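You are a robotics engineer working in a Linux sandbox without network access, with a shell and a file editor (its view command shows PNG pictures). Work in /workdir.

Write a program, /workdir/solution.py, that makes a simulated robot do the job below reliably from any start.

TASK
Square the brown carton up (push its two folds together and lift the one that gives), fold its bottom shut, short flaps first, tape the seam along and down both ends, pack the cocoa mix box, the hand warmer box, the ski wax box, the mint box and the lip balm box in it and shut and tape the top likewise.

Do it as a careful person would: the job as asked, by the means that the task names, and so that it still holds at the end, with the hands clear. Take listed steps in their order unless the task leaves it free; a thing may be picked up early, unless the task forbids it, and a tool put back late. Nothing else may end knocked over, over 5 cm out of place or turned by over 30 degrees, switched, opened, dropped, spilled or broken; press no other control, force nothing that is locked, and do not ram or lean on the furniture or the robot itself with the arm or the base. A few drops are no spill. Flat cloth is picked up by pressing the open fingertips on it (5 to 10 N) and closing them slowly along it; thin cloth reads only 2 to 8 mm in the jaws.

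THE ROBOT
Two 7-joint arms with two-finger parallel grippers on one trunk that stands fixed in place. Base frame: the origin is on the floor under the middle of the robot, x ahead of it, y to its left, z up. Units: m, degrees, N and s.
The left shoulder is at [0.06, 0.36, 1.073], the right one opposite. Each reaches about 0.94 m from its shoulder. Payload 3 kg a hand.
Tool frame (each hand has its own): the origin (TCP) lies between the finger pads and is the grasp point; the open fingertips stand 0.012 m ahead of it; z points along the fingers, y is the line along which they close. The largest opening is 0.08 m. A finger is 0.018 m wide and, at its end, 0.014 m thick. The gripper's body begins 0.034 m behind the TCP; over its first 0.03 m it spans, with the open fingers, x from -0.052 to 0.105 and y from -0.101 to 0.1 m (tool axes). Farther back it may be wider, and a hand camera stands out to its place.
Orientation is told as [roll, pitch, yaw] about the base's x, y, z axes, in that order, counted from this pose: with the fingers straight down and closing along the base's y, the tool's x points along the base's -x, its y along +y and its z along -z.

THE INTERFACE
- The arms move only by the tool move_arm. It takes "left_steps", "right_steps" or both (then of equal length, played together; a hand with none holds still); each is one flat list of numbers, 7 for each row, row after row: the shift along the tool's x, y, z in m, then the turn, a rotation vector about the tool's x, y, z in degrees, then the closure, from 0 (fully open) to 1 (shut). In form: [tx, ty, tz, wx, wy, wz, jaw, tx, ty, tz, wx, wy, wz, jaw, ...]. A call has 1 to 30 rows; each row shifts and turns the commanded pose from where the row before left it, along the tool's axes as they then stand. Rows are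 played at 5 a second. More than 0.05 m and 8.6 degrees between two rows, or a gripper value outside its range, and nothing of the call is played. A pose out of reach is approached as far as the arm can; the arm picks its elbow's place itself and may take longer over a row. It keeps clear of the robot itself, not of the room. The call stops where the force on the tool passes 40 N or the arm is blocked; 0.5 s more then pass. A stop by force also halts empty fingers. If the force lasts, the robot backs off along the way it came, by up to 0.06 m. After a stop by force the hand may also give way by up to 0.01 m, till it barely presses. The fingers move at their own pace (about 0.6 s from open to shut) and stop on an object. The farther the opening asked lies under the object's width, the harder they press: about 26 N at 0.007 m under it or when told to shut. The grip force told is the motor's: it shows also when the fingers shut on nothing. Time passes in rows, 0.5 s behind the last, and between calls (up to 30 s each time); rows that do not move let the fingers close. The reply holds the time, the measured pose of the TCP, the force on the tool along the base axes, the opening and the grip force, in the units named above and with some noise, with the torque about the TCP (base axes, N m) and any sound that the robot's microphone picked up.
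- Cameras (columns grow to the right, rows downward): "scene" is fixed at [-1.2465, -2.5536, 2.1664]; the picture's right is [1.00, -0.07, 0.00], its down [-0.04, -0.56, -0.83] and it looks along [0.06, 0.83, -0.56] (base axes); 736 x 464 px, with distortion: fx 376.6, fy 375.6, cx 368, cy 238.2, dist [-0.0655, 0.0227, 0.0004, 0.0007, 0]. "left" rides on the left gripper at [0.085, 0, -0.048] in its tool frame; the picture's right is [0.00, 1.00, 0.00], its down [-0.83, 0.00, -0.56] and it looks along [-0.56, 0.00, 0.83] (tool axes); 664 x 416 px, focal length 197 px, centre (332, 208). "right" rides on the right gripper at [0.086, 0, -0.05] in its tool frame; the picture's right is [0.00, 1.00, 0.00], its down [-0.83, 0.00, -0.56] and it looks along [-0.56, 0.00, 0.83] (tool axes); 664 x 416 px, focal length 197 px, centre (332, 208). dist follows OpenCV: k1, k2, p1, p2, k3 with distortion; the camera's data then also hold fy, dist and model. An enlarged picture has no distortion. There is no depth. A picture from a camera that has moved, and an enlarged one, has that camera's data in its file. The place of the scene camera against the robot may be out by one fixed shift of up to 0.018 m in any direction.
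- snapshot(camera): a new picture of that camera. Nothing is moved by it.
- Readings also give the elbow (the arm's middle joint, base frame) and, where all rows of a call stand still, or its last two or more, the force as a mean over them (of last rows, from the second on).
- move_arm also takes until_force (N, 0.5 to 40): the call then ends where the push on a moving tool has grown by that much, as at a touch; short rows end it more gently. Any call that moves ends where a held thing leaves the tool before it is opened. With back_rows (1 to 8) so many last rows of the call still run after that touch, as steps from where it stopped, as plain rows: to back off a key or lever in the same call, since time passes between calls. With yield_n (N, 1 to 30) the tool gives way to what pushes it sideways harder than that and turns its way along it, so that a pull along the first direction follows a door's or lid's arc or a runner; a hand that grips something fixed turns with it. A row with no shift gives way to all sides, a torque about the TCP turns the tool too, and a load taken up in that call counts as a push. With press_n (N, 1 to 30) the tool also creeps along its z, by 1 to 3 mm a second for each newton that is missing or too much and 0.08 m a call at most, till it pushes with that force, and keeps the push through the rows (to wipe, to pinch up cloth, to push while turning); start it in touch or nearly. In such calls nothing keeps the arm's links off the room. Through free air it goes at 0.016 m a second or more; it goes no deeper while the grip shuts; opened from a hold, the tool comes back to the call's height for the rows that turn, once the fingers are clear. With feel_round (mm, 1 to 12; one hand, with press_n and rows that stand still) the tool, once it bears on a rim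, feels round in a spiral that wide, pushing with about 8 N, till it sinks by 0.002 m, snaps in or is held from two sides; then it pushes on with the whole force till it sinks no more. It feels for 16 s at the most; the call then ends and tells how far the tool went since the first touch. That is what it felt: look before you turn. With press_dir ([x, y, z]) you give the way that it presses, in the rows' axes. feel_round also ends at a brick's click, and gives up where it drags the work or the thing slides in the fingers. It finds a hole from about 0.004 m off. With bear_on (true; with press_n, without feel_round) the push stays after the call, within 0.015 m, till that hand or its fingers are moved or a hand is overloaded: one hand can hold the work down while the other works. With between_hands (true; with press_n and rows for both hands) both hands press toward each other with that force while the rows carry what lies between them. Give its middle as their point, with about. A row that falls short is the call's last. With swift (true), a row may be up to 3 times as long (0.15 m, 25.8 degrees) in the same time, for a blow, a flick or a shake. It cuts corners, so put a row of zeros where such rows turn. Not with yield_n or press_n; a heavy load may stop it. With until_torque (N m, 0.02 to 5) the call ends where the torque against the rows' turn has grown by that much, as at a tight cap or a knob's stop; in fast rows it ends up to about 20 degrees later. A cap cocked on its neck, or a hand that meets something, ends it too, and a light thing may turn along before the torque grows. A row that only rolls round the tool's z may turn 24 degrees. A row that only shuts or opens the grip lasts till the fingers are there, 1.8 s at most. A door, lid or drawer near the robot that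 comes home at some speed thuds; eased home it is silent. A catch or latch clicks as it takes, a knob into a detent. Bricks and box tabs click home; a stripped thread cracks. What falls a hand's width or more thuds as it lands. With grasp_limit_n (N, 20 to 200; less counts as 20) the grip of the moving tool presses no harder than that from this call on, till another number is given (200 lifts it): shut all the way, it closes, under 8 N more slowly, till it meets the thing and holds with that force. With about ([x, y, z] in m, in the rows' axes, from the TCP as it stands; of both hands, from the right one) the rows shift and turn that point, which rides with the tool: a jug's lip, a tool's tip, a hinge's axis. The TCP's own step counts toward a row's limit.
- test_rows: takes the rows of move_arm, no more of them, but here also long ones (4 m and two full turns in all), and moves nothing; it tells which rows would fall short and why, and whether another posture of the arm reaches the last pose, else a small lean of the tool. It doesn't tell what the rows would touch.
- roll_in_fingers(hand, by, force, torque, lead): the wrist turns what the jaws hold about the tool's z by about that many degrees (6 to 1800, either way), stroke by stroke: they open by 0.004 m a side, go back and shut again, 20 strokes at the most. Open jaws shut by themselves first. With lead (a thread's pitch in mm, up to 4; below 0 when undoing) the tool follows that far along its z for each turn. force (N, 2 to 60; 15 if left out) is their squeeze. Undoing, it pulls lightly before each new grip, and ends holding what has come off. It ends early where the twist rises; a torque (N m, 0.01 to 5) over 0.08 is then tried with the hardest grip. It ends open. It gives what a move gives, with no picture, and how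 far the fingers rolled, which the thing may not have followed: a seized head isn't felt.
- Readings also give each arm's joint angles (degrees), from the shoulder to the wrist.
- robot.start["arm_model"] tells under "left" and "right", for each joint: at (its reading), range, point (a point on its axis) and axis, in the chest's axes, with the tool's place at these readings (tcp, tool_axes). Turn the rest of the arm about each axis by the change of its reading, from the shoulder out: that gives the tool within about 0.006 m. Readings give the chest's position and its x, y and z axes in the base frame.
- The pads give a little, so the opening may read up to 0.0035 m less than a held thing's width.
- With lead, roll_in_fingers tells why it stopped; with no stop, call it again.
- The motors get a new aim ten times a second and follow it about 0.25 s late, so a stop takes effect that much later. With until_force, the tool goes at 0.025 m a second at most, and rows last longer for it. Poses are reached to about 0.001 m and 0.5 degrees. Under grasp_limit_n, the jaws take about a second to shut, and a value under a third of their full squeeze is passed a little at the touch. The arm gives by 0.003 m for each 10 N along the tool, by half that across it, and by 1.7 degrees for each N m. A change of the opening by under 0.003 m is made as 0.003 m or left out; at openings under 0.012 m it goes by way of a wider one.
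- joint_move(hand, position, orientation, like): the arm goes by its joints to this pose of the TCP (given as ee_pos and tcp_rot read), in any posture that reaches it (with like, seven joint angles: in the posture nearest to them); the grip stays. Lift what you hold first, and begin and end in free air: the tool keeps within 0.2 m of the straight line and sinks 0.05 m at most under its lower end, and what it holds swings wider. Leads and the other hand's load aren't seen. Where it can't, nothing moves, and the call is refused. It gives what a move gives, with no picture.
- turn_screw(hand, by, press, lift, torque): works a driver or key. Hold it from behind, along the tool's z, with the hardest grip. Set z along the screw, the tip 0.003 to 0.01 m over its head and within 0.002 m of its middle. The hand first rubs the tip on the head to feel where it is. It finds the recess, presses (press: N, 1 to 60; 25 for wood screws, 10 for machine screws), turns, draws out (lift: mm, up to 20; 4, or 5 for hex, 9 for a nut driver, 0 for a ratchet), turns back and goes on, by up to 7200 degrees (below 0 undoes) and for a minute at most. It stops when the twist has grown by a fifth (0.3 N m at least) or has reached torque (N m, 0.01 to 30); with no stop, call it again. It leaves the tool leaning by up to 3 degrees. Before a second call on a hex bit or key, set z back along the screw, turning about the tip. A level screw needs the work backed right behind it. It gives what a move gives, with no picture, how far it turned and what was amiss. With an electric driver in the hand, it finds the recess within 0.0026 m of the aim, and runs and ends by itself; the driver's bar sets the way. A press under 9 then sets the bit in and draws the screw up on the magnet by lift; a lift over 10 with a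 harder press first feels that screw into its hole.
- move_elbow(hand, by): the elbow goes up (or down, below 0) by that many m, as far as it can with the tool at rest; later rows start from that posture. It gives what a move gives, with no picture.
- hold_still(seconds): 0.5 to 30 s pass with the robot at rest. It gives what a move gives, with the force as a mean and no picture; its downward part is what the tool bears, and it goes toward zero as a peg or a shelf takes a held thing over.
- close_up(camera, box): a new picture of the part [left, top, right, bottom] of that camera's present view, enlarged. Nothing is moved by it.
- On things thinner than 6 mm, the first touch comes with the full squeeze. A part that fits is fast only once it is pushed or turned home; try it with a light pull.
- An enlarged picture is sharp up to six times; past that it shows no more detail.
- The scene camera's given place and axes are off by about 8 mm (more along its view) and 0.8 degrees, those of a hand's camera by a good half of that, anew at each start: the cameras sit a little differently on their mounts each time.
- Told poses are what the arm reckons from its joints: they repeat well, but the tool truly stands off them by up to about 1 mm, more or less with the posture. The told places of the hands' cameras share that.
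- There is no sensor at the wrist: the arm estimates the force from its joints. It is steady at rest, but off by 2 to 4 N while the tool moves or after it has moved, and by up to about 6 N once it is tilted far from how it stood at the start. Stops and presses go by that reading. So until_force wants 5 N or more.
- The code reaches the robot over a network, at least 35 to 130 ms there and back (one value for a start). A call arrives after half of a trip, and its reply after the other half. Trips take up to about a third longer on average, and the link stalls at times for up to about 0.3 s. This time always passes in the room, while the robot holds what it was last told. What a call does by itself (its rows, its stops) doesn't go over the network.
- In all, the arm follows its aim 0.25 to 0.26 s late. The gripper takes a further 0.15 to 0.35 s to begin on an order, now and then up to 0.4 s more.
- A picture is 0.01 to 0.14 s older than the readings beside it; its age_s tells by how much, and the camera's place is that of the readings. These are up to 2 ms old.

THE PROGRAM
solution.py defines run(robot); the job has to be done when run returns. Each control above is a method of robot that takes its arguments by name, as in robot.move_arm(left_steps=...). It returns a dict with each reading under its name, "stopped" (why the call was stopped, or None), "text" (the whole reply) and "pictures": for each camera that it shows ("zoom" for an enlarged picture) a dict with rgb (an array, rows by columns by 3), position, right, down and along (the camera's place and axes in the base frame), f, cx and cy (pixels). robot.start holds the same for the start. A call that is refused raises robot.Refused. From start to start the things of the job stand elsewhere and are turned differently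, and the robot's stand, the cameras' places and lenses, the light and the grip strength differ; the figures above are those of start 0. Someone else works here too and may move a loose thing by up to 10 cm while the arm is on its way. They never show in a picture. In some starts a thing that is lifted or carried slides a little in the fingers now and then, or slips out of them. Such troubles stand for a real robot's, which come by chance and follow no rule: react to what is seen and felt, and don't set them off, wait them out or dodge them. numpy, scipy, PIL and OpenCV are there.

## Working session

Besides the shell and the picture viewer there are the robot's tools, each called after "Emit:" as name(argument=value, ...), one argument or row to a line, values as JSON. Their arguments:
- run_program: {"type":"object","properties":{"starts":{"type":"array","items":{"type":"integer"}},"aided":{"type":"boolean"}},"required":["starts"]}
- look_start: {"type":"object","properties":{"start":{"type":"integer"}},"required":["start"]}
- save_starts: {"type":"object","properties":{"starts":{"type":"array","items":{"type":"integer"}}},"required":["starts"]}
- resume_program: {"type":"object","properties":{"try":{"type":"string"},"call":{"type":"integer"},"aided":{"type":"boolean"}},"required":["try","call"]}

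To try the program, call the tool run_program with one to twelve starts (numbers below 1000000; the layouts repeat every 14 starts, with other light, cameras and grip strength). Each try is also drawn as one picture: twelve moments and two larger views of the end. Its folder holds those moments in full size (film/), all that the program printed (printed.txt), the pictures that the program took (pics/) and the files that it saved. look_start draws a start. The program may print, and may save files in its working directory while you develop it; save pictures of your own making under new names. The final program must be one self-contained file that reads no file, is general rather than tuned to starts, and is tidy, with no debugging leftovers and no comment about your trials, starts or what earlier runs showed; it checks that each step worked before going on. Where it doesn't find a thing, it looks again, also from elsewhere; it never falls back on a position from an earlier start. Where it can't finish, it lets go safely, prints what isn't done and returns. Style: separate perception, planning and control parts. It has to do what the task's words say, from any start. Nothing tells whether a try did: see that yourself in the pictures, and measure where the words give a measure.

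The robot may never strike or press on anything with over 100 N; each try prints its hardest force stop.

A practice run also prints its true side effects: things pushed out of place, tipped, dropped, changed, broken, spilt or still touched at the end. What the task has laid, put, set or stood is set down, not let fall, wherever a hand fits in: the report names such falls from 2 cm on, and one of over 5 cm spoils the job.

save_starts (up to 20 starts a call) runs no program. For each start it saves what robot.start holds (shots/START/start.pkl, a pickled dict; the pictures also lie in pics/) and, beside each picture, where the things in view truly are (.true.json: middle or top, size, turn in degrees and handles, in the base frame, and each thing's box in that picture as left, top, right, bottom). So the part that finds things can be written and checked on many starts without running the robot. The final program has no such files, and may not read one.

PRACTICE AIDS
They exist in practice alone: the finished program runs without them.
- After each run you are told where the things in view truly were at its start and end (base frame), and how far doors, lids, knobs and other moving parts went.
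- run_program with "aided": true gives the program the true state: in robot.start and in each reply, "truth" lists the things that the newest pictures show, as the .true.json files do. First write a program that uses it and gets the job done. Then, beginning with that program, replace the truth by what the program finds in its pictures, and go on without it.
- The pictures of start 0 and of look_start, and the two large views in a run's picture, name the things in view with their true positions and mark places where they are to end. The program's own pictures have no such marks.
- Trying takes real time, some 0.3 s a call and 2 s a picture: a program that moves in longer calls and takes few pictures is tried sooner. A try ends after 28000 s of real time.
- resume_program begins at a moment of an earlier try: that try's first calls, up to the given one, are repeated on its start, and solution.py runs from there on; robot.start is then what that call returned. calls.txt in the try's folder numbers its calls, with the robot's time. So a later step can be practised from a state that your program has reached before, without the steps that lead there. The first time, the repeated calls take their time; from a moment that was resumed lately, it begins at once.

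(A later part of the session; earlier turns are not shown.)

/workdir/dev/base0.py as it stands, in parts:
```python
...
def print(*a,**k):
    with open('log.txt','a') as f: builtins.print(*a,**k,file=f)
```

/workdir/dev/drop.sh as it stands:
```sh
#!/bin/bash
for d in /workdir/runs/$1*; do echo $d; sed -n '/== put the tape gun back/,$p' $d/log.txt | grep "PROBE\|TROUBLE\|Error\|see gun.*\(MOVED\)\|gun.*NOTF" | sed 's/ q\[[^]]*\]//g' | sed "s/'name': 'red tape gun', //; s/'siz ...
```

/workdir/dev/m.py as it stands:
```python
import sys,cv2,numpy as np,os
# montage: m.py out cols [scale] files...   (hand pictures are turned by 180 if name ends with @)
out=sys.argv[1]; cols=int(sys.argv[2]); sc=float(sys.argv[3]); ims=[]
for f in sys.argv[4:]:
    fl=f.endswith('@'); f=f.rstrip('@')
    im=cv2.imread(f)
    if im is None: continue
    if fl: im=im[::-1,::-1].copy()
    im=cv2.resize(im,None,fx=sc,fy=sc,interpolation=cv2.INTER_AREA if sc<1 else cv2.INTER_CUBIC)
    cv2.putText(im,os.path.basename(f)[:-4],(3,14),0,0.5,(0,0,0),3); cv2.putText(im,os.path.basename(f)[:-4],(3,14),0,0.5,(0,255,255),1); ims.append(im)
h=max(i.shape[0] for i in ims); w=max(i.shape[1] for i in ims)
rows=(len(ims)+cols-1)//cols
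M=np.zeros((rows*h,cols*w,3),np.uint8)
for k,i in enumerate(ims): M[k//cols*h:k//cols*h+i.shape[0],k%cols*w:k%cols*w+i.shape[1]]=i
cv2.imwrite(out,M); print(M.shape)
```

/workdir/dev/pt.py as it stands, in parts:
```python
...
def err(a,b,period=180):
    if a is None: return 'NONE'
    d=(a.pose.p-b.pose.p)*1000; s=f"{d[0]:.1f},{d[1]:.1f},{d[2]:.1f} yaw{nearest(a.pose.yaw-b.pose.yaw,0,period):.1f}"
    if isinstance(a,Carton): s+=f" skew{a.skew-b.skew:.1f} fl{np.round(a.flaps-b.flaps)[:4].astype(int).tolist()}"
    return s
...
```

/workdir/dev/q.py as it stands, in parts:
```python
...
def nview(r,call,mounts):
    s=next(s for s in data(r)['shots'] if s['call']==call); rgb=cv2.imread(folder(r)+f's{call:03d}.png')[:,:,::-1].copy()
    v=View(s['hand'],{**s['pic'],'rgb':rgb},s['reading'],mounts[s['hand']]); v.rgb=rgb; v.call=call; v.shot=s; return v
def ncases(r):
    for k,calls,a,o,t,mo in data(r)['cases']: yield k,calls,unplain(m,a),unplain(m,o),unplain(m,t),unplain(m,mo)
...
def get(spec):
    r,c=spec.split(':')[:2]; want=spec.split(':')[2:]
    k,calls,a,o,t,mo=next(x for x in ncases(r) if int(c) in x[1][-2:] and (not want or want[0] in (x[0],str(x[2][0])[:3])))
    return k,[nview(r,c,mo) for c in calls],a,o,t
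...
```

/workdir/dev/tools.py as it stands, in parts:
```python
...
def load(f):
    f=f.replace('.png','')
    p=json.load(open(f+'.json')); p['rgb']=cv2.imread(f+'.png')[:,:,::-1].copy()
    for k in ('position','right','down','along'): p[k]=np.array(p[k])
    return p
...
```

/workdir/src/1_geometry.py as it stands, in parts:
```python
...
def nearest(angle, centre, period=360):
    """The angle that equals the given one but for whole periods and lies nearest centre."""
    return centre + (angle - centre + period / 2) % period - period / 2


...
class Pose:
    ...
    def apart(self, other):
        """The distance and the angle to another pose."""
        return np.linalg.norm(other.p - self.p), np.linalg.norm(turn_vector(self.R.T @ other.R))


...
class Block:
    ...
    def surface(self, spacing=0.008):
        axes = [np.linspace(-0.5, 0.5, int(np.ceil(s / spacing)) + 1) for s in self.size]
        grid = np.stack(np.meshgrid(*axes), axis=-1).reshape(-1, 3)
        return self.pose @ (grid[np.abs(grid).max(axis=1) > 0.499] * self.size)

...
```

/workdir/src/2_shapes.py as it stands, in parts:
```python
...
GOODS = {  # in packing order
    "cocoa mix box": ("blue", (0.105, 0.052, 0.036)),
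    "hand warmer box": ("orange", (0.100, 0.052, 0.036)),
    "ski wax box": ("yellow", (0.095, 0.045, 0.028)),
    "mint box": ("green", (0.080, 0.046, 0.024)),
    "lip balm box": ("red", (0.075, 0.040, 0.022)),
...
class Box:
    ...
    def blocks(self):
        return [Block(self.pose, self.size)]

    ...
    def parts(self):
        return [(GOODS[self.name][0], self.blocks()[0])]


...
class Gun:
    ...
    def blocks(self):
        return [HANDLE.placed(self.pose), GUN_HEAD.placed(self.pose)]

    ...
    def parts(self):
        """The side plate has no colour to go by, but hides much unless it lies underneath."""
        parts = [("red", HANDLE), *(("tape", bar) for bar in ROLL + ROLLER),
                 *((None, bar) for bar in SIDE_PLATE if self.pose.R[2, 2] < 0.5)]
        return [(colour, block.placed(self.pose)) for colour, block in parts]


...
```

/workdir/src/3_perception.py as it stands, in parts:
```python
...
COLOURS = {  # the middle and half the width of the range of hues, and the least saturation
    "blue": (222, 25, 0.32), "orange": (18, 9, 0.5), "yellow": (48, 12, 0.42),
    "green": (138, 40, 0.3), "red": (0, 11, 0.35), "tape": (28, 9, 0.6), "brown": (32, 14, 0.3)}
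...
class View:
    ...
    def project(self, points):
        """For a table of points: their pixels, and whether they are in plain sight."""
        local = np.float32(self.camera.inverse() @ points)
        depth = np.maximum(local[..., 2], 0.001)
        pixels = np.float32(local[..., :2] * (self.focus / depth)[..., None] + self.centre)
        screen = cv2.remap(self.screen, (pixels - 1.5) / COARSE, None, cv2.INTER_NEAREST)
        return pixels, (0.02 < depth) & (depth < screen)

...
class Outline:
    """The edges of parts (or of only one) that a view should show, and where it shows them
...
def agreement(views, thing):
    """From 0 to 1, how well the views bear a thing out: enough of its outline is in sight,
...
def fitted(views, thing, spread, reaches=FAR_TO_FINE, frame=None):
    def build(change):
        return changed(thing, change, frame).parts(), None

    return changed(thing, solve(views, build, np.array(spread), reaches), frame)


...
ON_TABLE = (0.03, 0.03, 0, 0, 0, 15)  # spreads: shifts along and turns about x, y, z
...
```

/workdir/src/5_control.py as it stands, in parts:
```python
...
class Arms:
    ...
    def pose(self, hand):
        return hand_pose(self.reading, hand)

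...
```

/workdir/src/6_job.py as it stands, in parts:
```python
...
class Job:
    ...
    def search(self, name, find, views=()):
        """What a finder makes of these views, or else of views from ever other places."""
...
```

```bash
cd /workdir; grep -n "hand warmer" runs/078_start29/log.txt | cut -c1-160 | head -20; ls runs/078_start29/pics | head -3; ls runs/078_start29/pics | grep -E "^(365|374|371)"; sed -n '/^def find_box/,/^def find_leaflet/p' src/3_perception.py
```

```text
10:   see box [11, 12]: hand warmer box[695,302,759] yaw80.5 tilt0 ag0.80 4s 
27:   see box [26, 27]: hand warmer box[695,301,760] yaw79.9 tilt0 ag0.92  
35:   mounts {'l': '[-2,5,5][0,-1,-1]', 'r': '[3,-1,2][-7,2,0]'} table 0.7403 flat[699,-161,740] yaw-10.8 skew88.0 [0,0,0,0,0,0,0,0]; tape gun[946,-591,769] yaw
253:   see box [249, 250]: None  NOTFOUND hand warmer box
255:   see box [252, 253]: hand warmer box[817,-459,785] yaw18.1 tilt17 ag0.81 MOVED 0.771 66 OFF[125,-759,27]-65 fl0  
282:   see box [275, 276]: None  NOTFOUND hand warmer box
284:   see box [281, 282]: None  NOTFOUND hand warmer box
286:   see box [284, 285]: None  NOTFOUND hand warmer box
288:   see box [287, 288]: None  NOTFOUND hand warmer box
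290:   see box [290, 291]: None 3s NOTFOUND hand warmer box
330:   see box [324, 325]: None  NOTFOUND hand warmer box
332:   see box [330, 331]: None  NOTFOUND hand warmer box
334:   see box [333, 334]: None  NOTFOUND hand warmer box
336:   see box [336, 337]: None  NOTFOUND hand warmer box
338:   see box [339, 340]: None 3s NOTFOUND hand warmer box
368:   see box [365, 366]: None  NOTFOUND hand warmer box
370:   see box [368, 369]: None  NOTFOUND hand warmer box
372:   see box [371, 372]: None  NOTFOUND hand warmer box
374:   see box [374, 375]: None 3s NOTFOUND hand warmer box
376:   see box [377, 378]: None 3s NOTFOUND hand warmer box
000_left.json
000_left.png
000_right.json
365_left.json
365_left.png
371_left.json
371_left.png
374_left.json
374_left.png
def find_box(views, name, scene):
    """Where it was; else anywhere on the table, on any face; else on something or aslant."""
    others = scene.blocks(without=[name, Gun.name])
    gun = [Block(block.pose, block.size + 0.015) for block in scene.gun.blocks()]  # red, too
    views = [view.behind(others + gun) for view in views]

    def underside(box):
        return box.blocks()[0].corners()[:, 2].min()

    def is_borne(box):
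        rise = underside(box) - scene.table
        return -0.008 < rise and (rise < 0.008 or clearance(skin(box, 0.008), others) < 0.01)

    old = scene.loose.get(name)
    if old:
        height = underside(old) if underside(old) > scene.table + 0.005 else scene.table
        box = fitted(views, resting(old, height), ON_TABLE)
        if agreement(views, box) > 0.8:
            return box

    def candidates():
        if old:
            yield from (box, fitted(views, old, ANYHOW))
        for stance in (np.eye(3), turn(90 * X), turn(90 * Y)):
            lying = resting(Box(name, Pose(R=stance)), scene.table)
            for place, yaw in product(likely_places(views, lying, range(0, 180, 30)), (0, 45, -45)):
                yield fitted(views, changed(place, np.r_[0, 0, 0, yaw * Z]), ON_TABLE)
        for rise in (0.01, 0.04, 0.08):
            raised = resting(Box(name, Pose()), scene.table + rise)
            for place in likely_places(views, raised, range(0, 180, 15), 2):
                yield fitted(views, place, np.multiply(ANYHOW, 2), (0.03, *FAR_TO_FINE))

    return best_of(views, filter(is_borne, candidates()))


def find_held(views, guess, hand):
    """A held thing can slide and turn between the flats of the jaws, and a box be askew."""
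    is_box = isinstance(guess, Box)
    spread = (0.01, 0.003, 0.004, 4, 6, 6) if is_box else (0.01, 0.001, 0.006, 1, 10, 1)
    turns = [0 * Y, *[15 * Z, -15 * Z] * is_box, 12 * Y, -12 * Y, 25 * Y, -25 * Y]
    guesses = (changed(guess, np.r_[0, 0, 0, turned], hand) for turned in turns)
    fits = (fitted(views, turned, spread, FAR_TO_FINE[first:], hand)
            for turned in guesses for first in (3, 1))
    return best_of(views, fits, 0.52, 0.25, close_agreement)


def settled(views, carton):
    stands = carton.stance == "standing"
    carton = fitted(views, carton, (*ON_TABLE, 2 if stands else 15, 0, 0, 0, 0),
                    (0.045, 0.035, 0.03, 0.025, 0.02, 0.016))
    return fitted(views, carton, (*ON_TABLE, 6, *[8 * stands] * 4), (*FAR_TO_FINE[2:], 0.005))


def with_flaps(views, carton, numbers):
    """A standing carton with these flaps at the angles that the views bear out best."""
    def support(bent, number):
        outlines = [Outline(view, bent.parts(), 0.006, only=4 + number) for view in views]
        return sum(np.where(o.confirmed * (o.inside > 0.5), 1, -1.5).sum() for o in outlines)

    if carton.stance != "standing":
        return carton
    for number in numbers:
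        carton = max((carton, *(carton.bent([number], angle) for angle in range(-96, 100, 3))),
                     key=lambda bent: support(bent, number))
    return fitted(views, carton, (*ON_TABLE, 6, 8, 8, 8, 8), FAR_TO_FINE[3:])


def find_carton(views, scene, bends=()):
    """Near where it should be, else anywhere. The flaps that were bent may stand anyhow."""
    views = [view.behind(scene.blocks(without=[Carton.name])) for view in views[-4:]]
    expected = with_flaps(views, settled(views, scene.carton), bends)
    score = agreement(views, expected) * is_same_place(expected, scene.carton, 0.015)
    if score > 0.68:
        return expected

    def candidates():
        yield from (expected, *(settled(views, shape) for shape in scene.instead))
        places = [guess for shape in (scene.carton, *scene.instead)
                  for guess in likely_places(views, shape, range(-30, 31, 6), 1)]
        fits = [expected]
        for shift, yaw, guess in islice(product((0 * X, X, -X, Y, -Y), (0, 10, -10), places), 22):
            fits.append(settled(views, changed(guess, np.r_[0.025 * shift, yaw * Z])))
            yield fits[-1]
        for fit in sorted(fits, key=lambda fit: -agreement(views, fit))[:3]:
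            yield with_flaps(views, fit, LONG_FLAPS + SHORT_FLAPS)

    return best_of(views, candidates(), 0.76, 0.66) or (expected if score > 0.5 else None)


def is_there(views, scene):
    """Whether views from near by show the carton where it is believed to be."""
    views = [view.behind(scene.blocks(without=[Carton.name])) for view in views]
    seen = fitted(views, scene.carton, ON_TABLE)
    return agreement(views, seen) > 0.35 and is_same_place(seen, scene.carton)


def is_same_place(thing, other, distance=0.008):
    return np.less(thing.pose.apart(other.pose), (distance, 4)).all()


def is_taped(view, carton):
    """Whether most of the seam, as it would lie when shut, is redder than the card beside it."""
    grid = [[(along, across, LONG_HINGE) for across in (-0.055, -0.005, 0.005, 0.055)]
            for along in np.linspace(-0.1, 0.1, 21)]
    tones, in_sight = view.tones_at(carton.middle @ grid)
    tones = tones[in_sight.all(axis=1)]
    redness = tones[..., 0] / (tones.mean(axis=-1) + 0.01)
    is_redder = redness[:, 1:3].min(axis=1) > redness[:, ::3].mean(axis=1) + 0.005
    return is_redder.sum() > len(grid) / 2
```

```bash
cd /workdir; sed -n 236,258p runs/078_start29/log.txt | sed 's/ [bflr][BT]-*[0-9]*//g; s/ q\[[^]]*\]//g' | cut -c1-170; grep -n "see box" runs/078_start29/log.txt | sed -n 1,32p | cut -c1-140; cd dev; python3 m.py ../v/hw.png 2 1 ../runs/078_start29/pics/{365_left,374_left}.png
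```

```text
  234 t515.7 is_holding>wait  l wall88 [681,14,866]165/90 stops so far: 2, the hardest at 40 N
  235 t517.3 take_gun>take_hold r[790,-561,809]F[-2,0,-4]w22 l wall88 [681,14,866]165/90 stops so far: 2, the hardest at 40 N
PROBE drop out 3 15
  236 t519.7 attempt>exp_drop r[754,-453,889]F[-2,1,-1]w70 l wall88 [681,14,866]165/90 stops so far: 2, the hardest at 40 N
  237 t521.3 exp_drop>wait  l wall88 [681,14,866]165/90 stops so far: 2, the hardest at 40 N
PROBE lies {'name': 'red tape gun', 'centre': [0.806, -0.525, 0.769], 'size': [0.307, 0.125, 0.058], 'yaw': -8.0, 'tilt': 0, 'foot_top_z': [0.74, 0.798], 'handles': [[0.7
== recover (call 239)
  240 t522.6 is_holding>wait   [681,14,866]165/90 stops so far: 2, the hardest at 40 N
  241 t524.0 recover>draw_off r[753,-453,909]F[-1,-1,0]w70  [681,14,866]165/90 stops so far: 2, the hardest at 40 N
  242 t526.1 recover>draw_off r[753,-454,1047]F[0,2,1]w70  [681,14,866]165/90 stops so far: 2, the hardest at 40 N
  243 t527.6 recover>draw_off l[587,-41,953]F[0,0,1]w55 l wall88 [681,14,866]165/90 stops so far: 2, the hardest at 40 N
  244 t529.1 recover>draw_off l[587,-41,1046]F[0,0,0]w55 l wall88 [681,14,866]165/90 stops so far: 2, the hardest at 40 N
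  245 t532.1 search>travel l[613,118,1091]F[1,2,0]w80 r[569,-220,1092]F[0,1,-1]w80 l wall88 [681,14,866]165/90 stops so far: 2, the hardest at 40 N
   see carton [246, 247]: standing[661,-60,740] yaw-14.8 skew-1.9 [87,86,83,83,0,0,0,0] ag0.80  
  248 t536.2 park>travel l[560,280,1081]F[0,1,0]w80 r[560,-400,1080]F[0,0,0]w80  [681,14,866]165/90 stops so far: 2, the hardest at 40 N
   see gun [249, 250]: tape gun[945,-596,769] yaw-8.2 tilt0 ag0.89 MOVED 0.019 12 OFF[6,-1,0]-0 fl0  
   see box [249, 250]: cocoa mix box[849,264,758] yaw174.8 tilt0 ag0.96 MOVED 0.014 17  
   see box [249, 250]: None  NOTFOUND hand warmer box
  251 t540.1 search>travel l[615,118,1090]F[-1,1,0]w80 r[568,-218,1090]F[-1,0,0]w80 l wall88 [681,14,866]165/90 stops so far: 2, the hardest at 40 N
   see box [252, 253]: hand warmer box[817,-459,785] yaw18.1 tilt17 ag0.81 MOVED 0.771 66 OFF[125,-759,27]-65 fl0  
   see box [249, 250]: None  NOTFOUND ski wax box
  254 t544.5 search>travel l[614,118,1092]F[-1,0,0]w80 r[569,-220,1090]F[-2,0,1]w80 l wall88 [681,14,866]165/90 stops so far: 2, the hardest at 40 N
   see box [255, 256]: ski wax box[741,172,754] yaw-120.6 tilt0 ag0.97  
9:   see box [11, 12]: cocoa mix box[841,251,763] yaw151.4 tilt20 ag0.74 OFF[-8,-13,5]-23 fl0 5s 
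10:   see box [11, 12]: hand warmer box[695,302,759] yaw80.5 tilt0 ag0.80 4s 
11:   see box [11, 12]: ski wax box[733,169,755] yaw12.3 tilt0 ag0.97  
12:   see box [11, 12]: mint box[666,-410,753] yaw157.2 tilt0 ag0.92  
13:   see box [11, 12]: lip balm box[868,-256,752] yaw96.6 tilt0 ag0.99  
26:   see box [26, 27]: cocoa mix box[849,264,760] yaw173.6 tilt0 ag0.98  
27:   see box [26, 27]: hand warmer box[695,301,760] yaw79.9 tilt0 ag0.92  
28:   see box [26, 27]: ski wax box[733,168,756] yaw12.0 tilt0 ag0.99  
29:   see box [26, 27]: mint box[666,-410,754] yaw157.4 tilt0 ag0.93  
30:   see box [26, 27]: lip balm box[868,-256,753] yaw97.0 tilt0 ag0.99  
39:   see box [34]: lip balm box[866,-254,751] yaw97.4 tilt0 ag0.97  
50:   see box [45]: lip balm box[790,-426,751] yaw91.2 tilt0 ag0.97  
53:   see box [48]: ski wax box[730,166,754] yaw12.6 tilt0 ag0.98  
65:   see box [60]: ski wax box[740,174,754] yaw-120.2 tilt0 ag0.98  
68:   see box [63]: mint box[666,-411,752] yaw160.4 tilt0 ag0.97  
79:   see box [74]: mint box[664,-450,752] yaw-179.8 tilt0 ag0.97  
252:   see box [249, 250]: cocoa mix box[849,264,758] yaw174.8 tilt0 ag0.96 MOVED 0.014 17  
253:   see box [249, 250]: None  NOTFOUND hand warmer box
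255:   see box [252, 253]: hand warmer box[817,-459,785] yaw18.1 tilt17 ag0.81 MOVED 0.771 66 OFF[125,-759,27]-65 fl0  
256:   see box [249, 250]: None  NOTFOUND ski wax box
258:   see box [255, 256]: ski wax box[741,172,754] yaw-120.6 tilt0 ag0.97  
259:   see box [249, 250]: mint box[663,-450,752] yaw-179.8 tilt0 ag0.87  
260:   see box [249, 250]: lip balm box[791,-424,751] yaw94.2 tilt0 ag0.96  
281:   see box [275, 276]: cocoa mix box[850,264,758] yaw174.2 tilt0 ag0.95  
282:   see box [275, 276]: None  NOTFOUND hand warmer box
284:   see box [281, 282]: None  NOTFOUND hand warmer box
286:   see box [284, 285]: None  NOTFOUND hand warmer box
288:   see box [287, 288]: None  NOTFOUND hand warmer box
290:   see box [290, 291]: None 3s NOTFOUND hand warmer box
291:   see box [275, 276]: ski wax box[741,172,754] yaw-119.1 tilt0 ag0.98  
292:   see box [275, 276]: mint box[664,-450,752] yaw179.9 tilt0 ag0.92  
293:   see box [275, 276]: lip balm box[791,-424,751] yaw93.4 tilt0 ag0.96  
(416, 1328, 3)
```

View /workdir/v/hw.png

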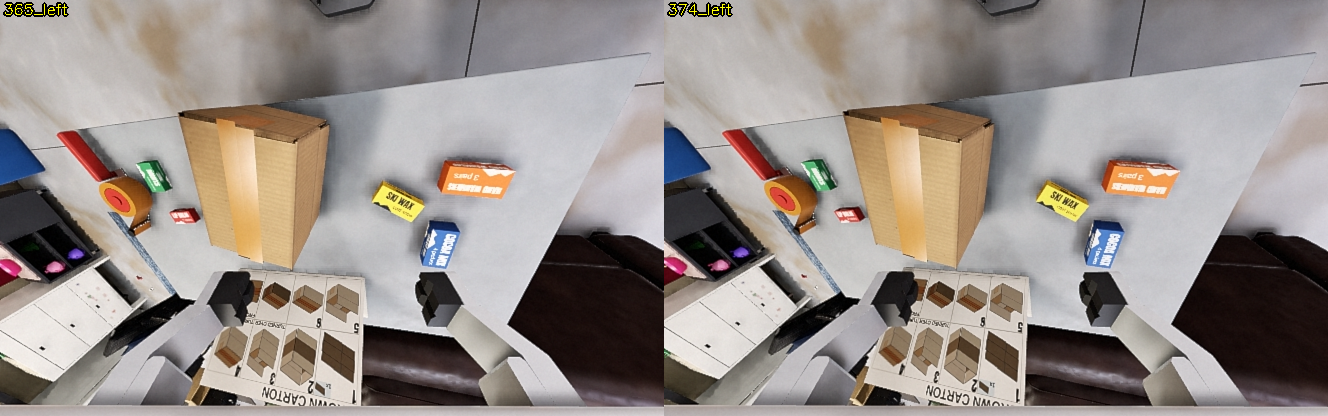

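```bash
cd /workdir; cat dev/q.py; sed -n 1,262p src/3_perception.py
```

```text
# replay of recorded finder calls (new format): q.py RUN:CALL ...  draws found and true
from pt import *
import os
def folder(r):
    a,b=r.split('_'); return f'/workdir/runs/{int(a):03d}_start{b}/'
_D={}
def data(r):
    if r not in _D: _D[r]=pickle.load(open(folder(r)+'dev.pkl','rb'))
    return _D[r]
def nview(r,call,mounts):
    s=next(s for s in data(r)['shots'] if s['call']==call); rgb=cv2.imread(folder(r)+f's{call:03d}.png')[:,:,::-1].copy()
    v=View(s['hand'],{**s['pic'],'rgb':rgb},s['reading'],mounts[s['hand']]); v.rgb=rgb; v.call=call; v.shot=s; return v
def ncases(r):
    for k,calls,a,o,t,mo in data(r)['cases']: yield k,calls,unplain(m,a),unplain(m,o),unplain(m,t),unplain(m,mo)
FIND=dict(flat='find_flat_carton',carton='find_carton',there='is_there',box='find_box',gun='find_gun',held='find_held',calib='calibrated')
def get(spec):
    r,c=spec.split(':')[:2]; want=spec.split(':')[2:]
    k,calls,a,o,t,mo=next(x for x in ncases(r) if int(c) in x[1][-2:] and (not want or want[0] in (x[0],str(x[2][0])[:3])))
    return k,[nview(r,c,mo) for c in calls],a,o,t
def lines(im,v,thing,col,sc):
    for _,b in thing.parts():
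        P=b.corners(); L=v.camera.inverse()@P
        for i in range(8):
            for j in range(i+1,8):
                if bin(i^j).count('1')==1 and min(L[i,2],L[j,2])>0.01:
                    p,q=[(L[k,:2]*v.focus/L[k,2]+v.centre+0.5)*sc-0.5 for k in (i,j)]
                    cv2.line(im,*[tuple(np.round((np.array(im.shape[1::-1])-1-x)*8).astype(int).tolist()) for x in (p,q)],col,1,cv2.LINE_AA,3)
    return im
if __name__=='__main__':
    ims=[]; sc=float(os.environ.get('SC',1.3))
    for spec in sys.argv[1:]:
        k,V,a,o,t=get(spec); t0=time.time(); f=globals()[FIND[k]](V,*a)
        if k=='there': print('there',f); f=fitted(V,a[0].carton,ON_TABLE); o=None
        print(spec,k,'now',f and (f.pose.p*1000).round(),'vs run',o and err(f,o),'vs true',t and err(f,t),'ag',f and round(agreement(V,f),2),f'{time.time()-t0:.1f}s')
        for v in V[-2:]:
            im=draw(v,[f],sc=sc,blind=False)
            if k=='held': lines(im,v,a[0],(255,255,0),sc)
            ims.append(im)
    sheet(ims,2 if len(ims)>1 else 1)
# ======================================================================================
# Perception: the shapes are fitted to their outlines in the hand cameras' pictures
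# ======================================================================================

COLOURS = {  # the middle and half the width of the range of hues, and the least saturation
    "blue": (222, 25, 0.32), "orange": (18, 9, 0.5), "yellow": (48, 12, 0.42),
    "green": (138, 40, 0.3), "red": (0, 11, 0.35), "tape": (28, 9, 0.6), "brown": (32, 14, 0.3)}

COARSE = 4  # pixels to a cell of the map of what stands before the camera
FAR_TO_FINE = (0.03, 0.02, 0.012, 0.008, 0.005, 0.005)  # how far edges are looked for, by round
STEPS = np.linspace(-1, 1, 25)  # across an edge


def ramp(value, middle, width):
    return np.clip(0.5 + (value - middle) / width, 0, 1)


class View:
    """A picture from a hand's camera, whose told pose is corrected by that of its mount."""

    def __init__(self, hand, picture, reading, mount):
        self.hand, self.mount = hand, mount
        self.told = Pose(picture["position"],
                         np.column_stack([picture[axis] for axis in ("right", "down", "along")]))
        self.focus, self.centre = picture["f"], np.array([picture["cx"], picture["cy"]]) - 0.5
        rgb = cv2.GaussianBlur(np.float32(picture["rgb"]) / 255, (0, 0), 0.7)
        _, saturation, value = cv2.split(cv2.cvtColor(rgb, cv2.COLOR_RGB2HSV))
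        greys = rgb[(saturation < 0.28) & (0.2 < value) & (value < 0.9)]
        if len(greys) > 5000:
            rgb /= np.median(greys / greys.mean(axis=1, keepdims=True), axis=0)
        self.tones, self.hsv = np.sqrt(rgb), cv2.split(cv2.cvtColor(rgb, cv2.COLOR_RGB2HSV))
        self.likenesses = {}
        self.screen = self.depths([b for h in SIDE for b in hand_blocks(hand_pose(reading, h))])

    @property
    def camera(self):
        return self.told @ self.mount

    def depths(self, blocks):
        """A coarse map of how far off the camera sees blocks."""
        rows, columns = (np.arange(COARSE / 2, size, COARSE) for size in self.tones.shape[:2])
        cells = (np.stack(np.meshgrid(columns, rows), axis=-1) - self.centre) / self.focus
        rays = np.insert(cells, 2, 1, axis=-1).reshape(-1, 3) @ self.camera.R.T
        depths = first_hit(self.camera.p, rays, blocks).reshape(len(rows), -1)
        return cv2.erode(np.float32(np.minimum(depths, 9)), np.ones((3, 3)))

    def behind(self, blocks):
        """This view, knowing that these blocks hide what lies behind them."""
        view = copy(self)
        view.screen = np.minimum(self.screen, self.depths(blocks)) if blocks else self.screen
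        return view

    def likeness(self, colour):
        """For each pixel, from -1 if it has not a colour to 1 if it has; 0 in the dark."""
        if colour not in self.likenesses:
            (hue, saturation, value), (middle, half, least) = self.hsv, COLOURS[colour]
            has = (ramp(-np.abs(nearest(hue, middle) - middle), -half, 6)
                   * ramp(saturation, least * np.minimum(1, 1.7 - value), 0.14))
            self.likenesses[colour] = np.float32((2 * has - 1) * ramp(value, 0.08, 0.08))
        return self.likenesses[colour]

    def project(self, points):
        """For a table of points: their pixels, and whether they are in plain sight."""
        local = np.float32(self.camera.inverse() @ points)
        depth = np.maximum(local[..., 2], 0.001)
        pixels = np.float32(local[..., :2] * (self.focus / depth)[..., None] + self.centre)
        screen = cv2.remap(self.screen, (pixels - 1.5) / COARSE, None, cv2.INTER_NEAREST)
        return pixels, (0.02 < depth) & (depth < screen)

    def tones_at(self, points):
        """For a table of points: their tones, and whether they are in plain sight."""
        pixels, in_sight = self.project(points)
        return cv2.remap(self.tones, pixels, None, cv2.INTER_LINEAR), in_sight

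    def shows(self, colour, points):
        """The likeness to a colour at a table of points; 0 where they are out of sight."""
        pixels, in_sight = self.project(points)
        return cv2.remap(self.likeness(colour), pixels, None, cv2.INTER_LINEAR) * in_sight


class Eyes:
    def __init__(self, robot, arms):
        self.robot, self.arms = robot, arms
        self.mounts = {hand: Pose() for hand in SIDE}

    def look(self, *hands):
        return [View(hand, self.robot.snapshot(camera=hand)["pictures"][hand],
                     self.arms.reading, self.mounts[hand]) for hand in hands]


# ---- Matching edges ----

@lru_cache(maxsize=None)
def edge_samples(sizes):
    """Points along the edges of blocks: the block's number, and in its frame the point, the
    edge's direction and the normals of both its faces."""
    numbers, samples, spacing = [], [], 0.004 if len(sizes) == 1 else 0.007
    for (number, size), axis, u, v in product(enumerate(sizes), range(3), (1, -1), (1, -1)):
        along, one, other = np.roll(np.eye(3), -axis, axis=0) * ((1,), (u,), (v,))
        count = int(size[axis] / spacing)
        for share in (np.arange(count) + 0.5) / max(count, 1) - 0.5:
            numbers.append(number)
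            samples.append([(share * along + (one + other) / 2) * size, along, one, other])
    return np.array(numbers), np.array(samples)


def in_room(blocks, numbers, samples):
    """Samples of blocks' edges, brought into the base frame."""
    turned = np.einsum("nij,nkj->nki", np.array([b.pose.R for b in blocks])[numbers], samples)
    turned[:, 0] += np.array([block.pose.p for block in blocks])[numbers]
    return turned.transpose(1, 0, 2)


class Outline:
    """The edges of parts (or of only one) that a view should show, and where it shows them
    within a reach.

    Across each edge, the thing ends where its colour does and the tones change most. Each
    match is a plane through the camera, in which its point of the edge should lie.
    """

    def __init__(self, view, parts, reach, only=None):
        colours, blocks = zip(*parts)
        eye = view.camera.p
        numbers, samples = edge_samples(tuple(tuple(block.size) for block in blocks))
        wanted = np.isin(numbers, np.flatnonzero(colours) if only is None else only)
        numbers, samples = numbers[wanted], samples[wanted]
        points, along, one, other = in_room(blocks, numbers, samples)
        rays = points - eye
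        distance = np.linalg.norm(rays, axis=1)
        outward = np.cross(along, rays)
        outward *= (np.sign((outward * (one + other)).sum(axis=1))
                    / np.linalg.norm(outward, axis=1))[:, None]
        keep = np.flatnonzero((rays * one).sum(axis=1) * (rays * other).sum(axis=1) < 0)
        beyond = (first_hit(eye, (rays + 0.002 * outward)[keep], blocks) - 1) * distance[keep]
        self.whole = max((beyond > 0.015).sum(), 1)
        seen = (beyond > (0.015 if reach < 0.015 else 9)) & view.project(points[None])[1][0, keep]
        keep, is_free = keep[seen], np.isinf(beyond[seen])
        self.view, self.numbers, self.samples = view, numbers[keep], samples[keep, :1]
        self.is_free = is_free
        self.grain = 0.0006 + distance[keep] / view.focus  # how well an edge can be placed
        self.planes = np.zeros((0, 3))
        self.trust = self.inside = self.confirmed = np.zeros(0)
        if len(keep):
            across = outward[keep] * np.maximum(reach, 3 * self.grain)[:, None]
            lines = points[keep, None] + STEPS[:, None] * across[:, None]
            ends = self.find_ends(lines, np.array(colours)[self.numbers], is_free)
            planes = np.cross(along[keep], ends - eye) @ view.camera.R
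            self.planes = planes / np.linalg.norm(planes, axis=1, keepdims=True)

    def find_ends(self, lines, colours, is_free):
        tones, in_sight = self.view.tones_at(lines)
        change = tones[:, 4:] - tones[:, :-4]  # within a thing only shade counts, not print or tape
        change_of_value = tones[:, 4:].max(axis=2) - tones[:, :-4].max(axis=2)
        contrast = np.where(is_free[:, None], np.linalg.norm(change, axis=2),
                            1.3 * np.abs(change_of_value))
        contrast *= in_sight[:, 4:] * in_sight[:, :-4]
        contrast = np.pad(contrast / (contrast + 0.08), ((0, 0), (2, 2)))
        likeness = np.zeros(in_sight.shape)
        for colour in set(colours):
            likeness[colours == colour] = self.view.shows(colour, lines[colours == colour])
        self.inside = likeness[:, :10].max(axis=1)
        to_beat = np.maximum(0.3 + 0.15 * is_free, contrast[:, 18:].max(axis=1) - 0.1)
        self.confirmed = (((likeness[:, 17:21].mean(axis=1) < 0.3) | ~is_free)
                          & (contrast[:, 9:16].max(axis=1) > to_beat))
        outer = tones[:, -1:]  # print that reaches the edge stands out from a grey ground
        is_grey = np.ptp(tones, axis=2) < 0.08
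        printed = ramp(np.abs(tones - outer).mean(axis=2), 0.1, 0.06) * is_grey * is_grey[:, -1:]
        likeness = np.maximum(likeness, 1.5 * printed * in_sight * in_sight[:, -1:] - 1)
        run = np.cumsum(np.maximum(likeness, 0.5 * likeness) * is_free[:, None], axis=1)
        run -= np.minimum.accumulate(np.minimum(run, 0), axis=1)
        rows, best = np.arange(len(run)), np.argmax(run / 8 + contrast - 0.3 * STEPS ** 2, axis=1)
        self.trust = (0.2 + contrast[rows, best]) * np.where(self.inside > -0.1, 1, 0.1)
        return lines[rows, best]

    def gaps(self, blocks, mounts):
        """How far the edges' points lie off their matches, in units of their grain."""
        camera = self.view.told @ (mounts[self.view.hand] if mounts else self.view.mount)
        points = camera.inverse() @ in_room(blocks, self.numbers, self.samples)[0]
        return (points * self.planes).sum(axis=1) / self.grain


def solve(views, build, spread, reaches):
    """The changes, each of about its spread, for which what build makes of them fits the
    views best. Build gives the parts of things, and the cameras' mounts if they change."""
    def gaps(x):
        parts, mounts = build(x * spread)
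        blocks = [block for _, block in parts]
        return np.concatenate([outline.gaps(blocks, mounts) for outline in outlines])

    x, free = np.zeros(len(spread)), np.eye(len(spread))[np.nonzero(spread)]
    for reach in reaches:
        parts, mounts = build(x * spread)
        for view in views if mounts else ():
            view.mount = mounts[view.hand]
        outlines = [Outline(view, parts, reach) for view in views]
        now, step = gaps(x), np.zeros(len(free))
        slopes = np.column_stack([(gaps(x + 0.01 * change) - now) / 0.01 for change in free])
        trust = np.concatenate([outline.trust for outline in outlines])
        scale = reach / 0.006
        for shrink in (4, 2, 1, 0.7):
            weights = trust / 4 / (scale ** 2 + ((now + slopes @ step) / shrink) ** 2)
            step = -np.linalg.solve(slopes.T * weights @ slopes + np.eye(len(free)),
                                    slopes.T * weights @ now + free @ x)
        x = x + step @ free
    return x * spread


def agreement(views, thing):
    """From 0 to 1, how well the views bear a thing out: enough of its outline is in sight,
    it lies on edges, and most of it has its colour."""
    outlines = [Outline(view, thing.parts(), 0.006) for view in views]
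    count = sum(len(outline.numbers) for outline in outlines)
    confirmed = sum(outline.confirmed.sum() for outline in outlines)
    coloured = sum((outline.inside > -0.1).sum() for outline in outlines)
    in_sight = max(len(outline.numbers) / outline.whole for outline in outlines)
    return confirmed / (count + 2) * min(coloured / (0.72 * count + 1), 1) * min(in_sight / 0.4, 1)


def close_agreement(views, thing):
    """The share of a thing's outline that lies right on an edge of its colour. Seen from
    near by and against the room, edges alone prove little."""
    outlines = [Outline(view, thing.parts(), 0.002) for view in views]
    borne_out = np.concatenate([outline.confirmed * (outline.inside > 0.3) for outline in outlines])
    return borne_out.sum() / (len(borne_out) + 1)


def changed(thing, change, frame=None):
    """A thing shifted and turned, along the axes of a frame or else about its own place. For
    the carton, further numbers change its skew and its upper flaps."""
    frame = frame or Pose(thing.pose.p)
    pose = frame @ Pose(change[:3], turn(change[3:6])) @ frame.inverse() @ thing.pose
    if len(change) == 6:
        return replace(thing, pose=pose)
    return replace(thing, pose=pose, skew=thing.skew + change[6],
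                   flaps=thing.flaps + np.pad(change[7:], (0, 4)))


def fitted(views, thing, spread, reaches=FAR_TO_FINE, frame=None):
    def build(change):
        return changed(thing, change, frame).parts(), None

    return changed(thing, solve(views, build, np.array(spread), reaches), frame)


def best_of(views, candidates, good=0.88, least=0.66, rating=agreement):
    """The first candidate that agrees well with the views, else the best one, or None. The
    likelier ones come first, so a later one has to be clearly better."""
    best, to_beat = None, least
    for thing in candidates:
        score = rating(views, thing)
        if score > to_beat:
            best, to_beat = thing, score + 0.04
        if to_beat > good + 0.04:
            break
    return best


def likely_places(views, thing, yaws, count=3):
    """A thing, moved to those places on the table and turned by those yaws at which it covers
    most of its colours. The places lie apart from each other."""
    grid = np.meshgrid(np.arange(0.5, 1.02, 0.012), np.arange(-0.7, 0.55, 0.012), 0)
```

```bash
cd /workdir/dev; cat > /tmp/h.py <<'E'
import sys; sys.path.insert(0,'/workdir/dev')
from q import *
for spec in sys.argv[1:]:
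    k,V,a,o,t=get(spec)
    if t is None: print(spec,'no truth'); continue
    b=fitted(V,t,ON_TABLE)
    print(spec,'err',err(b,t),'ag',round(agreement(V,b),2))
    for v in V[-2:]:
        O=Outline(v,b.parts(),0.006)
        if len(O.numbers)<5: continue
        pts=b.blocks()[0].surface(0.004); pts=pts[pts[:,2]>pts[:,2].max()-0.001]
        px,ok=v.project(pts[None]); px=px[0][ok[0]].round().astype(int)
        H,S,Vv=[c[px[:,1],px[:,0]] for c in v.hsv]; s=S>0.4
        print('  ',v.hand,len(O.numbers),O.whole,'conf',O.confirmed.mean().round(2),'col',(O.inside>-0.1).mean().round(2),'hue',np.percentile(H[s],[10,50,90]).round(),'sat',np.percentile(S[s],[10,50,90]).round(2),'val',np.percentile(Vv[s],[10,50,90]).round(2))
E
python3 /tmp/h.py 78_29:249:han 78_29:252:han 78_29:371:han 78_29:26:han;  SC=2 python3 q.py 78_29:249:han; ls -t ../v | head -2
```

```text
78_29:249:han err -6.6,-1.2,0.0 yaw-2.1 ag 0.08
   left 94 94 conf 0.86 col 0.16 hue [18. 34. 36.] sat [0.45 0.59 0.65] val [0.72 0.95 0.98]
78_29:249:han box now None vs run None vs true NONE ag None 0.8s
a.png
hw.pngTraceback (most recent call last):
  File "/tmp/h.py", line 14, in <module>
    print('  ',v.hand,len(O.numbers),O.whole,'conf',O.confirmed.mean().round(2),'col',(O.inside>-0.1).mean().round(2),'hue',np.percentile(H[s],[10,50,90]).round(),'sat',np.percentile(S[s],[10,50,90]).round(2),'val',np.percentile(Vv[s],[10,50,90]).round(2))
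                                                                                                                            ~~~~~~~~~~~~~^^^^^^^^^^^^^^^^^
    return _quantile_unchecked(
        a, q, axis, out, overwrite_input, method, keepdims, weights)
    return _ureduce(a,
                    func=_quantile_ureduce_func,
    ...<5 lines>...
                    overwrite_input=overwrite_input,
                    method=method)
    r = func(a, **kwargs)
    result = _quantile(arr,
                       quantiles=q,
    ...<2 lines>...
                       out=out,
                       weights=wgt)
    slices_having_nans = np.isnan(arr[-1, ...])
                                  ~~~^^^^^^^^^
IndexError: index -1 is out of bounds for axis 0 with size 0
```

View /workdir/v/a.png

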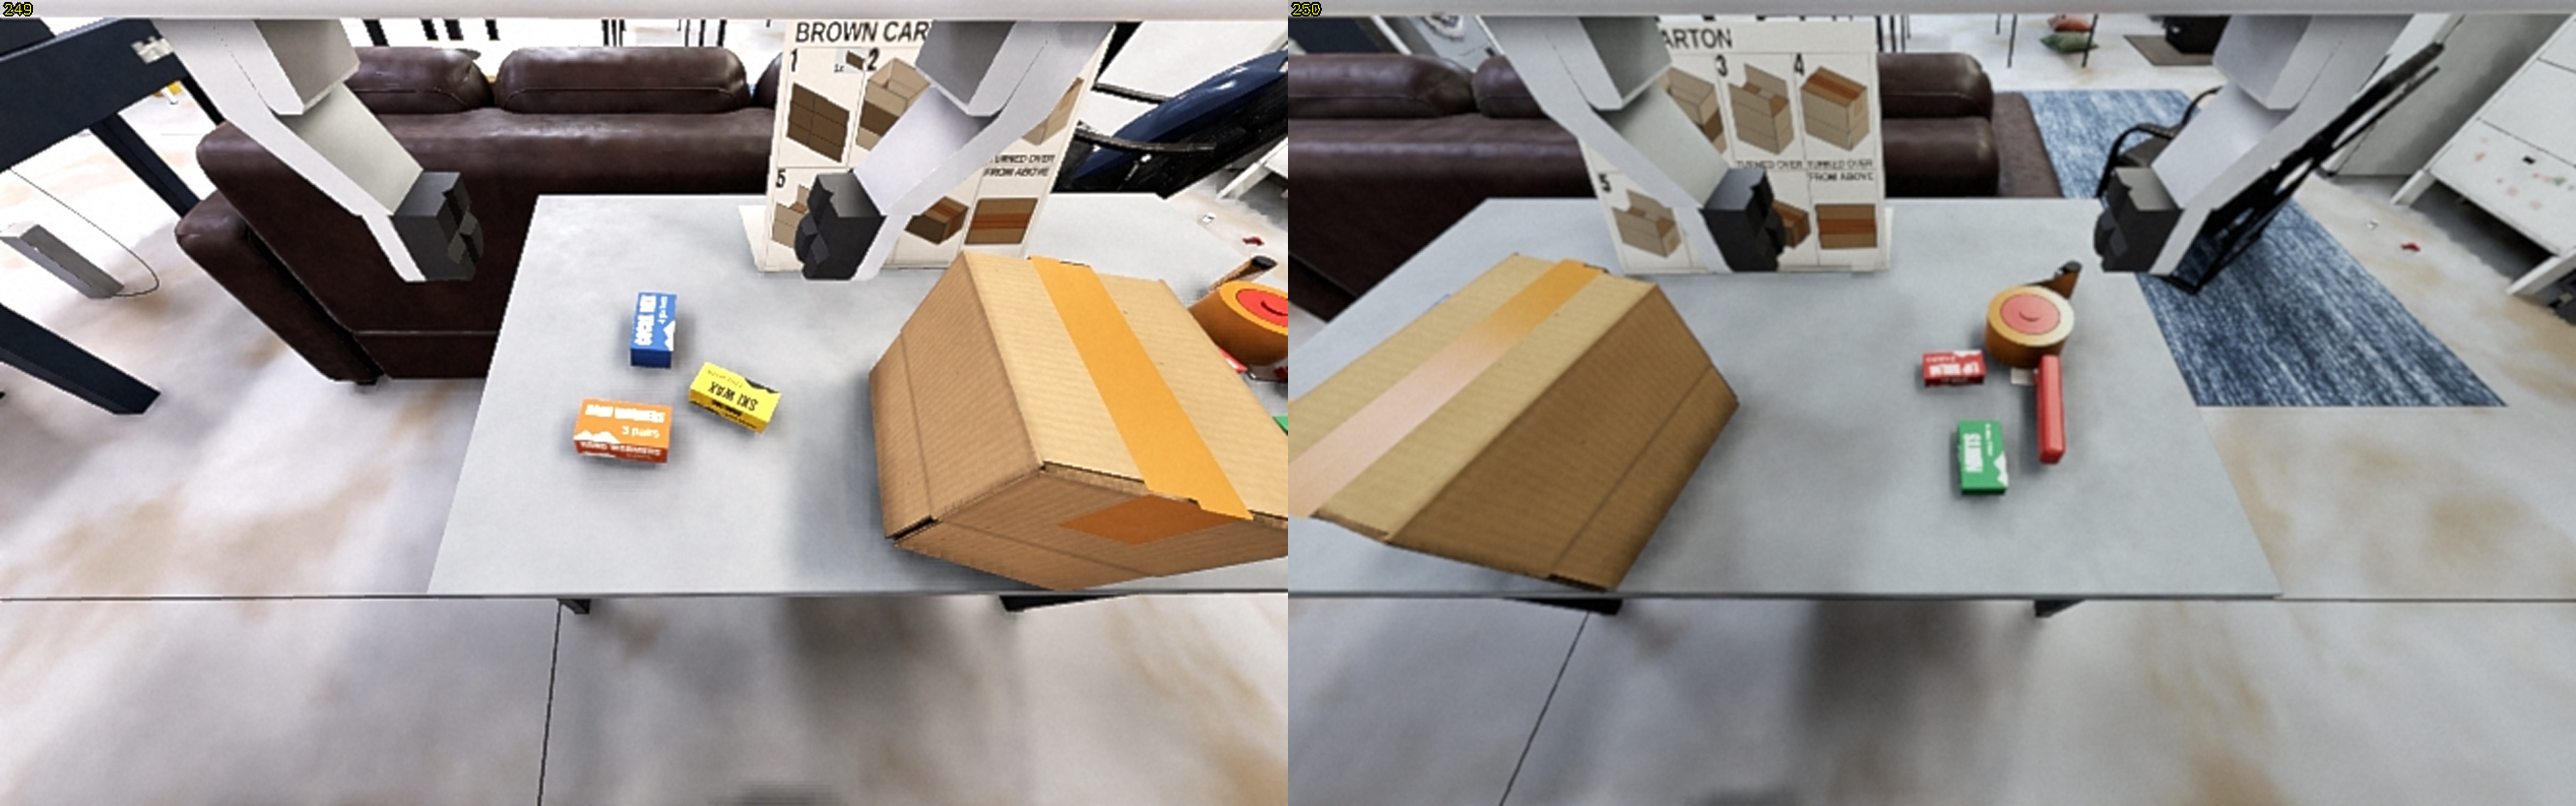

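```bash
cd /workdir/dev; cat > hue.py <<'E'
from q import *
import glob,re
R=[]
for d in sorted(glob.glob('/workdir/runs/0[6-9]*')):
    n,s=re.search(r'(\d+)_start(\d+)',d).groups(); r=f'{int(n)}_{s}'
    try: C=[c for c in ncases(r) if c[0]=='box' and c[4] is not None]
    except Exception as e: continue
    done=set(); cache={}
    for k,calls,a,o,t,mo in C:
        for c in calls[-2:]:
            if (c,t.name) in done: continue
            done.add((c,t.name))
            try: v=cache.get(c) or nview(r,c,mo)
            except Exception: continue
            cache={c:v,**{x:y for x,y in cache.items() if abs(x-c)<2}}
            b=o if o is not None and o.pose.apart(t.pose)[0]<0.012 else t
            pts=b.blocks()[0].surface(0.004); pts=pts[pts[:,2]>pts[:,2].max()-0.001]
            px,ok=v.project(pts[None])
            if ok.mean()<0.8: continue
            px=np.clip(px[0][ok[0]].round().astype(int),0,[663,415])
            H,S,Vv=[x[px[:,1],px[:,0]] for x in v.hsv]; s_=(S>=np.percentile(S,55))&(Vv>0.15)
            if s_.sum()<10: continue
            col=GOODS[t.name][0]; raw=np.median(v.rgb[px[:,1],px[:,0]][s_],axis=0)
            R.append((col,r,c,np.median(nearest(H[s_],COLOURS[col][0])),np.median(S[s_]),np.median(Vv[s_]),*raw))
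    _D=__import__('q')._D; _D.clear()
pickle.dump(R,open('/tmp/hue.pkl','wb'))
E
time python3 hue.py; cat > /tmp/hs.py <<'E'
import pickle,numpy as np
R=pickle.load(open('/tmp/hue.pkl','rb'))
for col in ('orange','yellow','red','blue','green'):
    A=np.array([r[3:] for r in R if r[0]==col]); mx=A[:,3:].max(1); print(col,len(A))
    for lo,hi in ((0,120),(120,160),(160,190),(190,215),(215,230),(230,242),(242,250),(250,256)):
        s=(mx>=lo)&(mx<hi)
        if s.sum(): print('  ',lo,s.sum(),'hue',np.percentile(A[s,0],[2,25,50,75,98,100]).round(),'sat',np.percentile(A[s,1],[2,50]).round(2),'val',np.percentile(A[s,2],[2,50,98]).round(2))
E
python3 /tmp/hs.py
```

```text
orange 447
   0 16 hue [15. 29. 31. 31. 32. 32.] sat [0.53 0.56] val [0.35 0.46 0.48]
   120 42 hue [15. 31. 32. 32. 34. 34.] sat [0.5  0.55] val [0.48 0.51 0.6 ]
   160 48 hue [16. 17. 18. 19. 20. 20.] sat [0.62 0.8 ] val [0.62 0.68 0.76]
   190 103 hue [17. 19. 20. 24. 33. 38.] sat [0.38 0.78] val [0.73 0.8  0.87]
   215 97 hue [16. 21. 24. 26. 34. 35.] sat [0.25 0.63] val [0.82 0.88 0.93]
   230 64 hue [19. 24. 26. 29. 33. 35.] sat [0.31 0.67] val [0.88 0.92 0.96]
   242 40 hue [20. 25. 26. 29. 33. 34.] sat [0.43 0.69] val [0.93 0.95 0.99]
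   250 37 hue [16. 27. 29. 31. 33. 36.] sat [0.4 0.7] val [0.94 0.96 1.01]
yellow 507
   0 23 hue [31. 31. 31. 38. 41. 41.] sat [0.54 0.56] val [0.19 0.46 0.49]
   120 65 hue [29. 31. 32. 33. 48. 49.] sat [0.49 0.56] val [0.48 0.52 0.65]
   160 67 hue [28. 35. 43. 48. 51. 52.] sat [0.39 0.69] val [0.6  0.7  0.76]
   190 95 hue [34. 38. 48. 50. 52. 53.] sat [0.32 0.72] val [0.72 0.79 0.88]
   215 90 hue [45. 48. 50. 52. 54. 56.] sat [0.38 0.71] val [0.79 0.86 0.92]
   230 76 hue [25. 49. 51. 52. 56. 57.] sat [0.19 0.71] val [0.84 0.91 0.97]
   242 27 hue [37. 51. 52. 54. 58. 58.] sat [0.33 0.69] val [0.89 0.95 1.02]
   250 64 hue [48. 52. 55. 58. 60. 60.] sat [0.26 0.65] val [0.89 0.98 1.04]
red 667
   0 76 hue [ 1.  3.  4. 20. 33. 33.] sat [0.51 0.74] val [0.23 0.43 0.49]
   120 217 hue [ 1.  2.  4.  8. 33. 36.] sat [0.49 0.71] val [0.48 0.56 0.66]
   160 176 hue [ 1.  3.  3.  5. 35. 36.] sat [0.42 0.59] val [0.6  0.7  0.77]
   190 160 hue [ 1.  3.  4. 35. 39. 39.] sat [0.39 0.51] val [0.74 0.8  0.85]
   215 33 hue [ 2.  3.  4. 35. 37. 39.] sat [0.28 0.53] val [0.83 0.87 0.91]
   230 5 hue [ 7. 35. 35. 35. 39. 39.] sat [0.4  0.48] val [0.88 0.9  0.93]
blue 545
   0 120 hue [220. 221. 221. 223. 392. 393.] sat [0.5  0.62] val [0.18 0.44 0.5 ]
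   120 183 hue [220. 220. 221. 391. 392. 393.] sat [0.43 0.59] val [0.47 0.54 0.64]
   160 167 hue [217. 220. 220. 221. 395. 396.] sat [0.37 0.56] val [0.62 0.69 0.76]
   190 66 hue [215. 219. 393. 396. 399. 399.] sat [0.35 0.44] val [0.74 0.79 0.85]
   215 8 hue [215. 219. 219. 395. 398. 399.] sat [0.35 0.45] val [0.84 0.88 0.91]
   230 1 hue [395. 395. 395. 395. 395. 395.] sat [0.45 0.45] val [0.94 0.94 0.94]
green 478
   0 233 hue [  4. 132. 135. 137. 139. 140.] sat [0.44 0.64] val [0.2  0.38 0.48]
   120 168 hue [ 29. 133. 135. 137. 139. 140.] sat [0.46 0.56] val [0.47 0.53 0.62]
   160 70 hue [ 30.  35. 137. 140. 141. 141.] sat [0.4  0.52] val [0.62 0.68 0.75]
   190 6 hue [ 35.  36.  37. 113. 140. 140.] sat [0.4  0.47] val [0.74 0.76 0.78]
   230 1 hue [35. 35. 35. 35. 35. 35.] sat [0.47 0.47] val [0.9 0.9 0.9]
real	0m44.407s
user	0m43.043s
sys	0m2.038s
```

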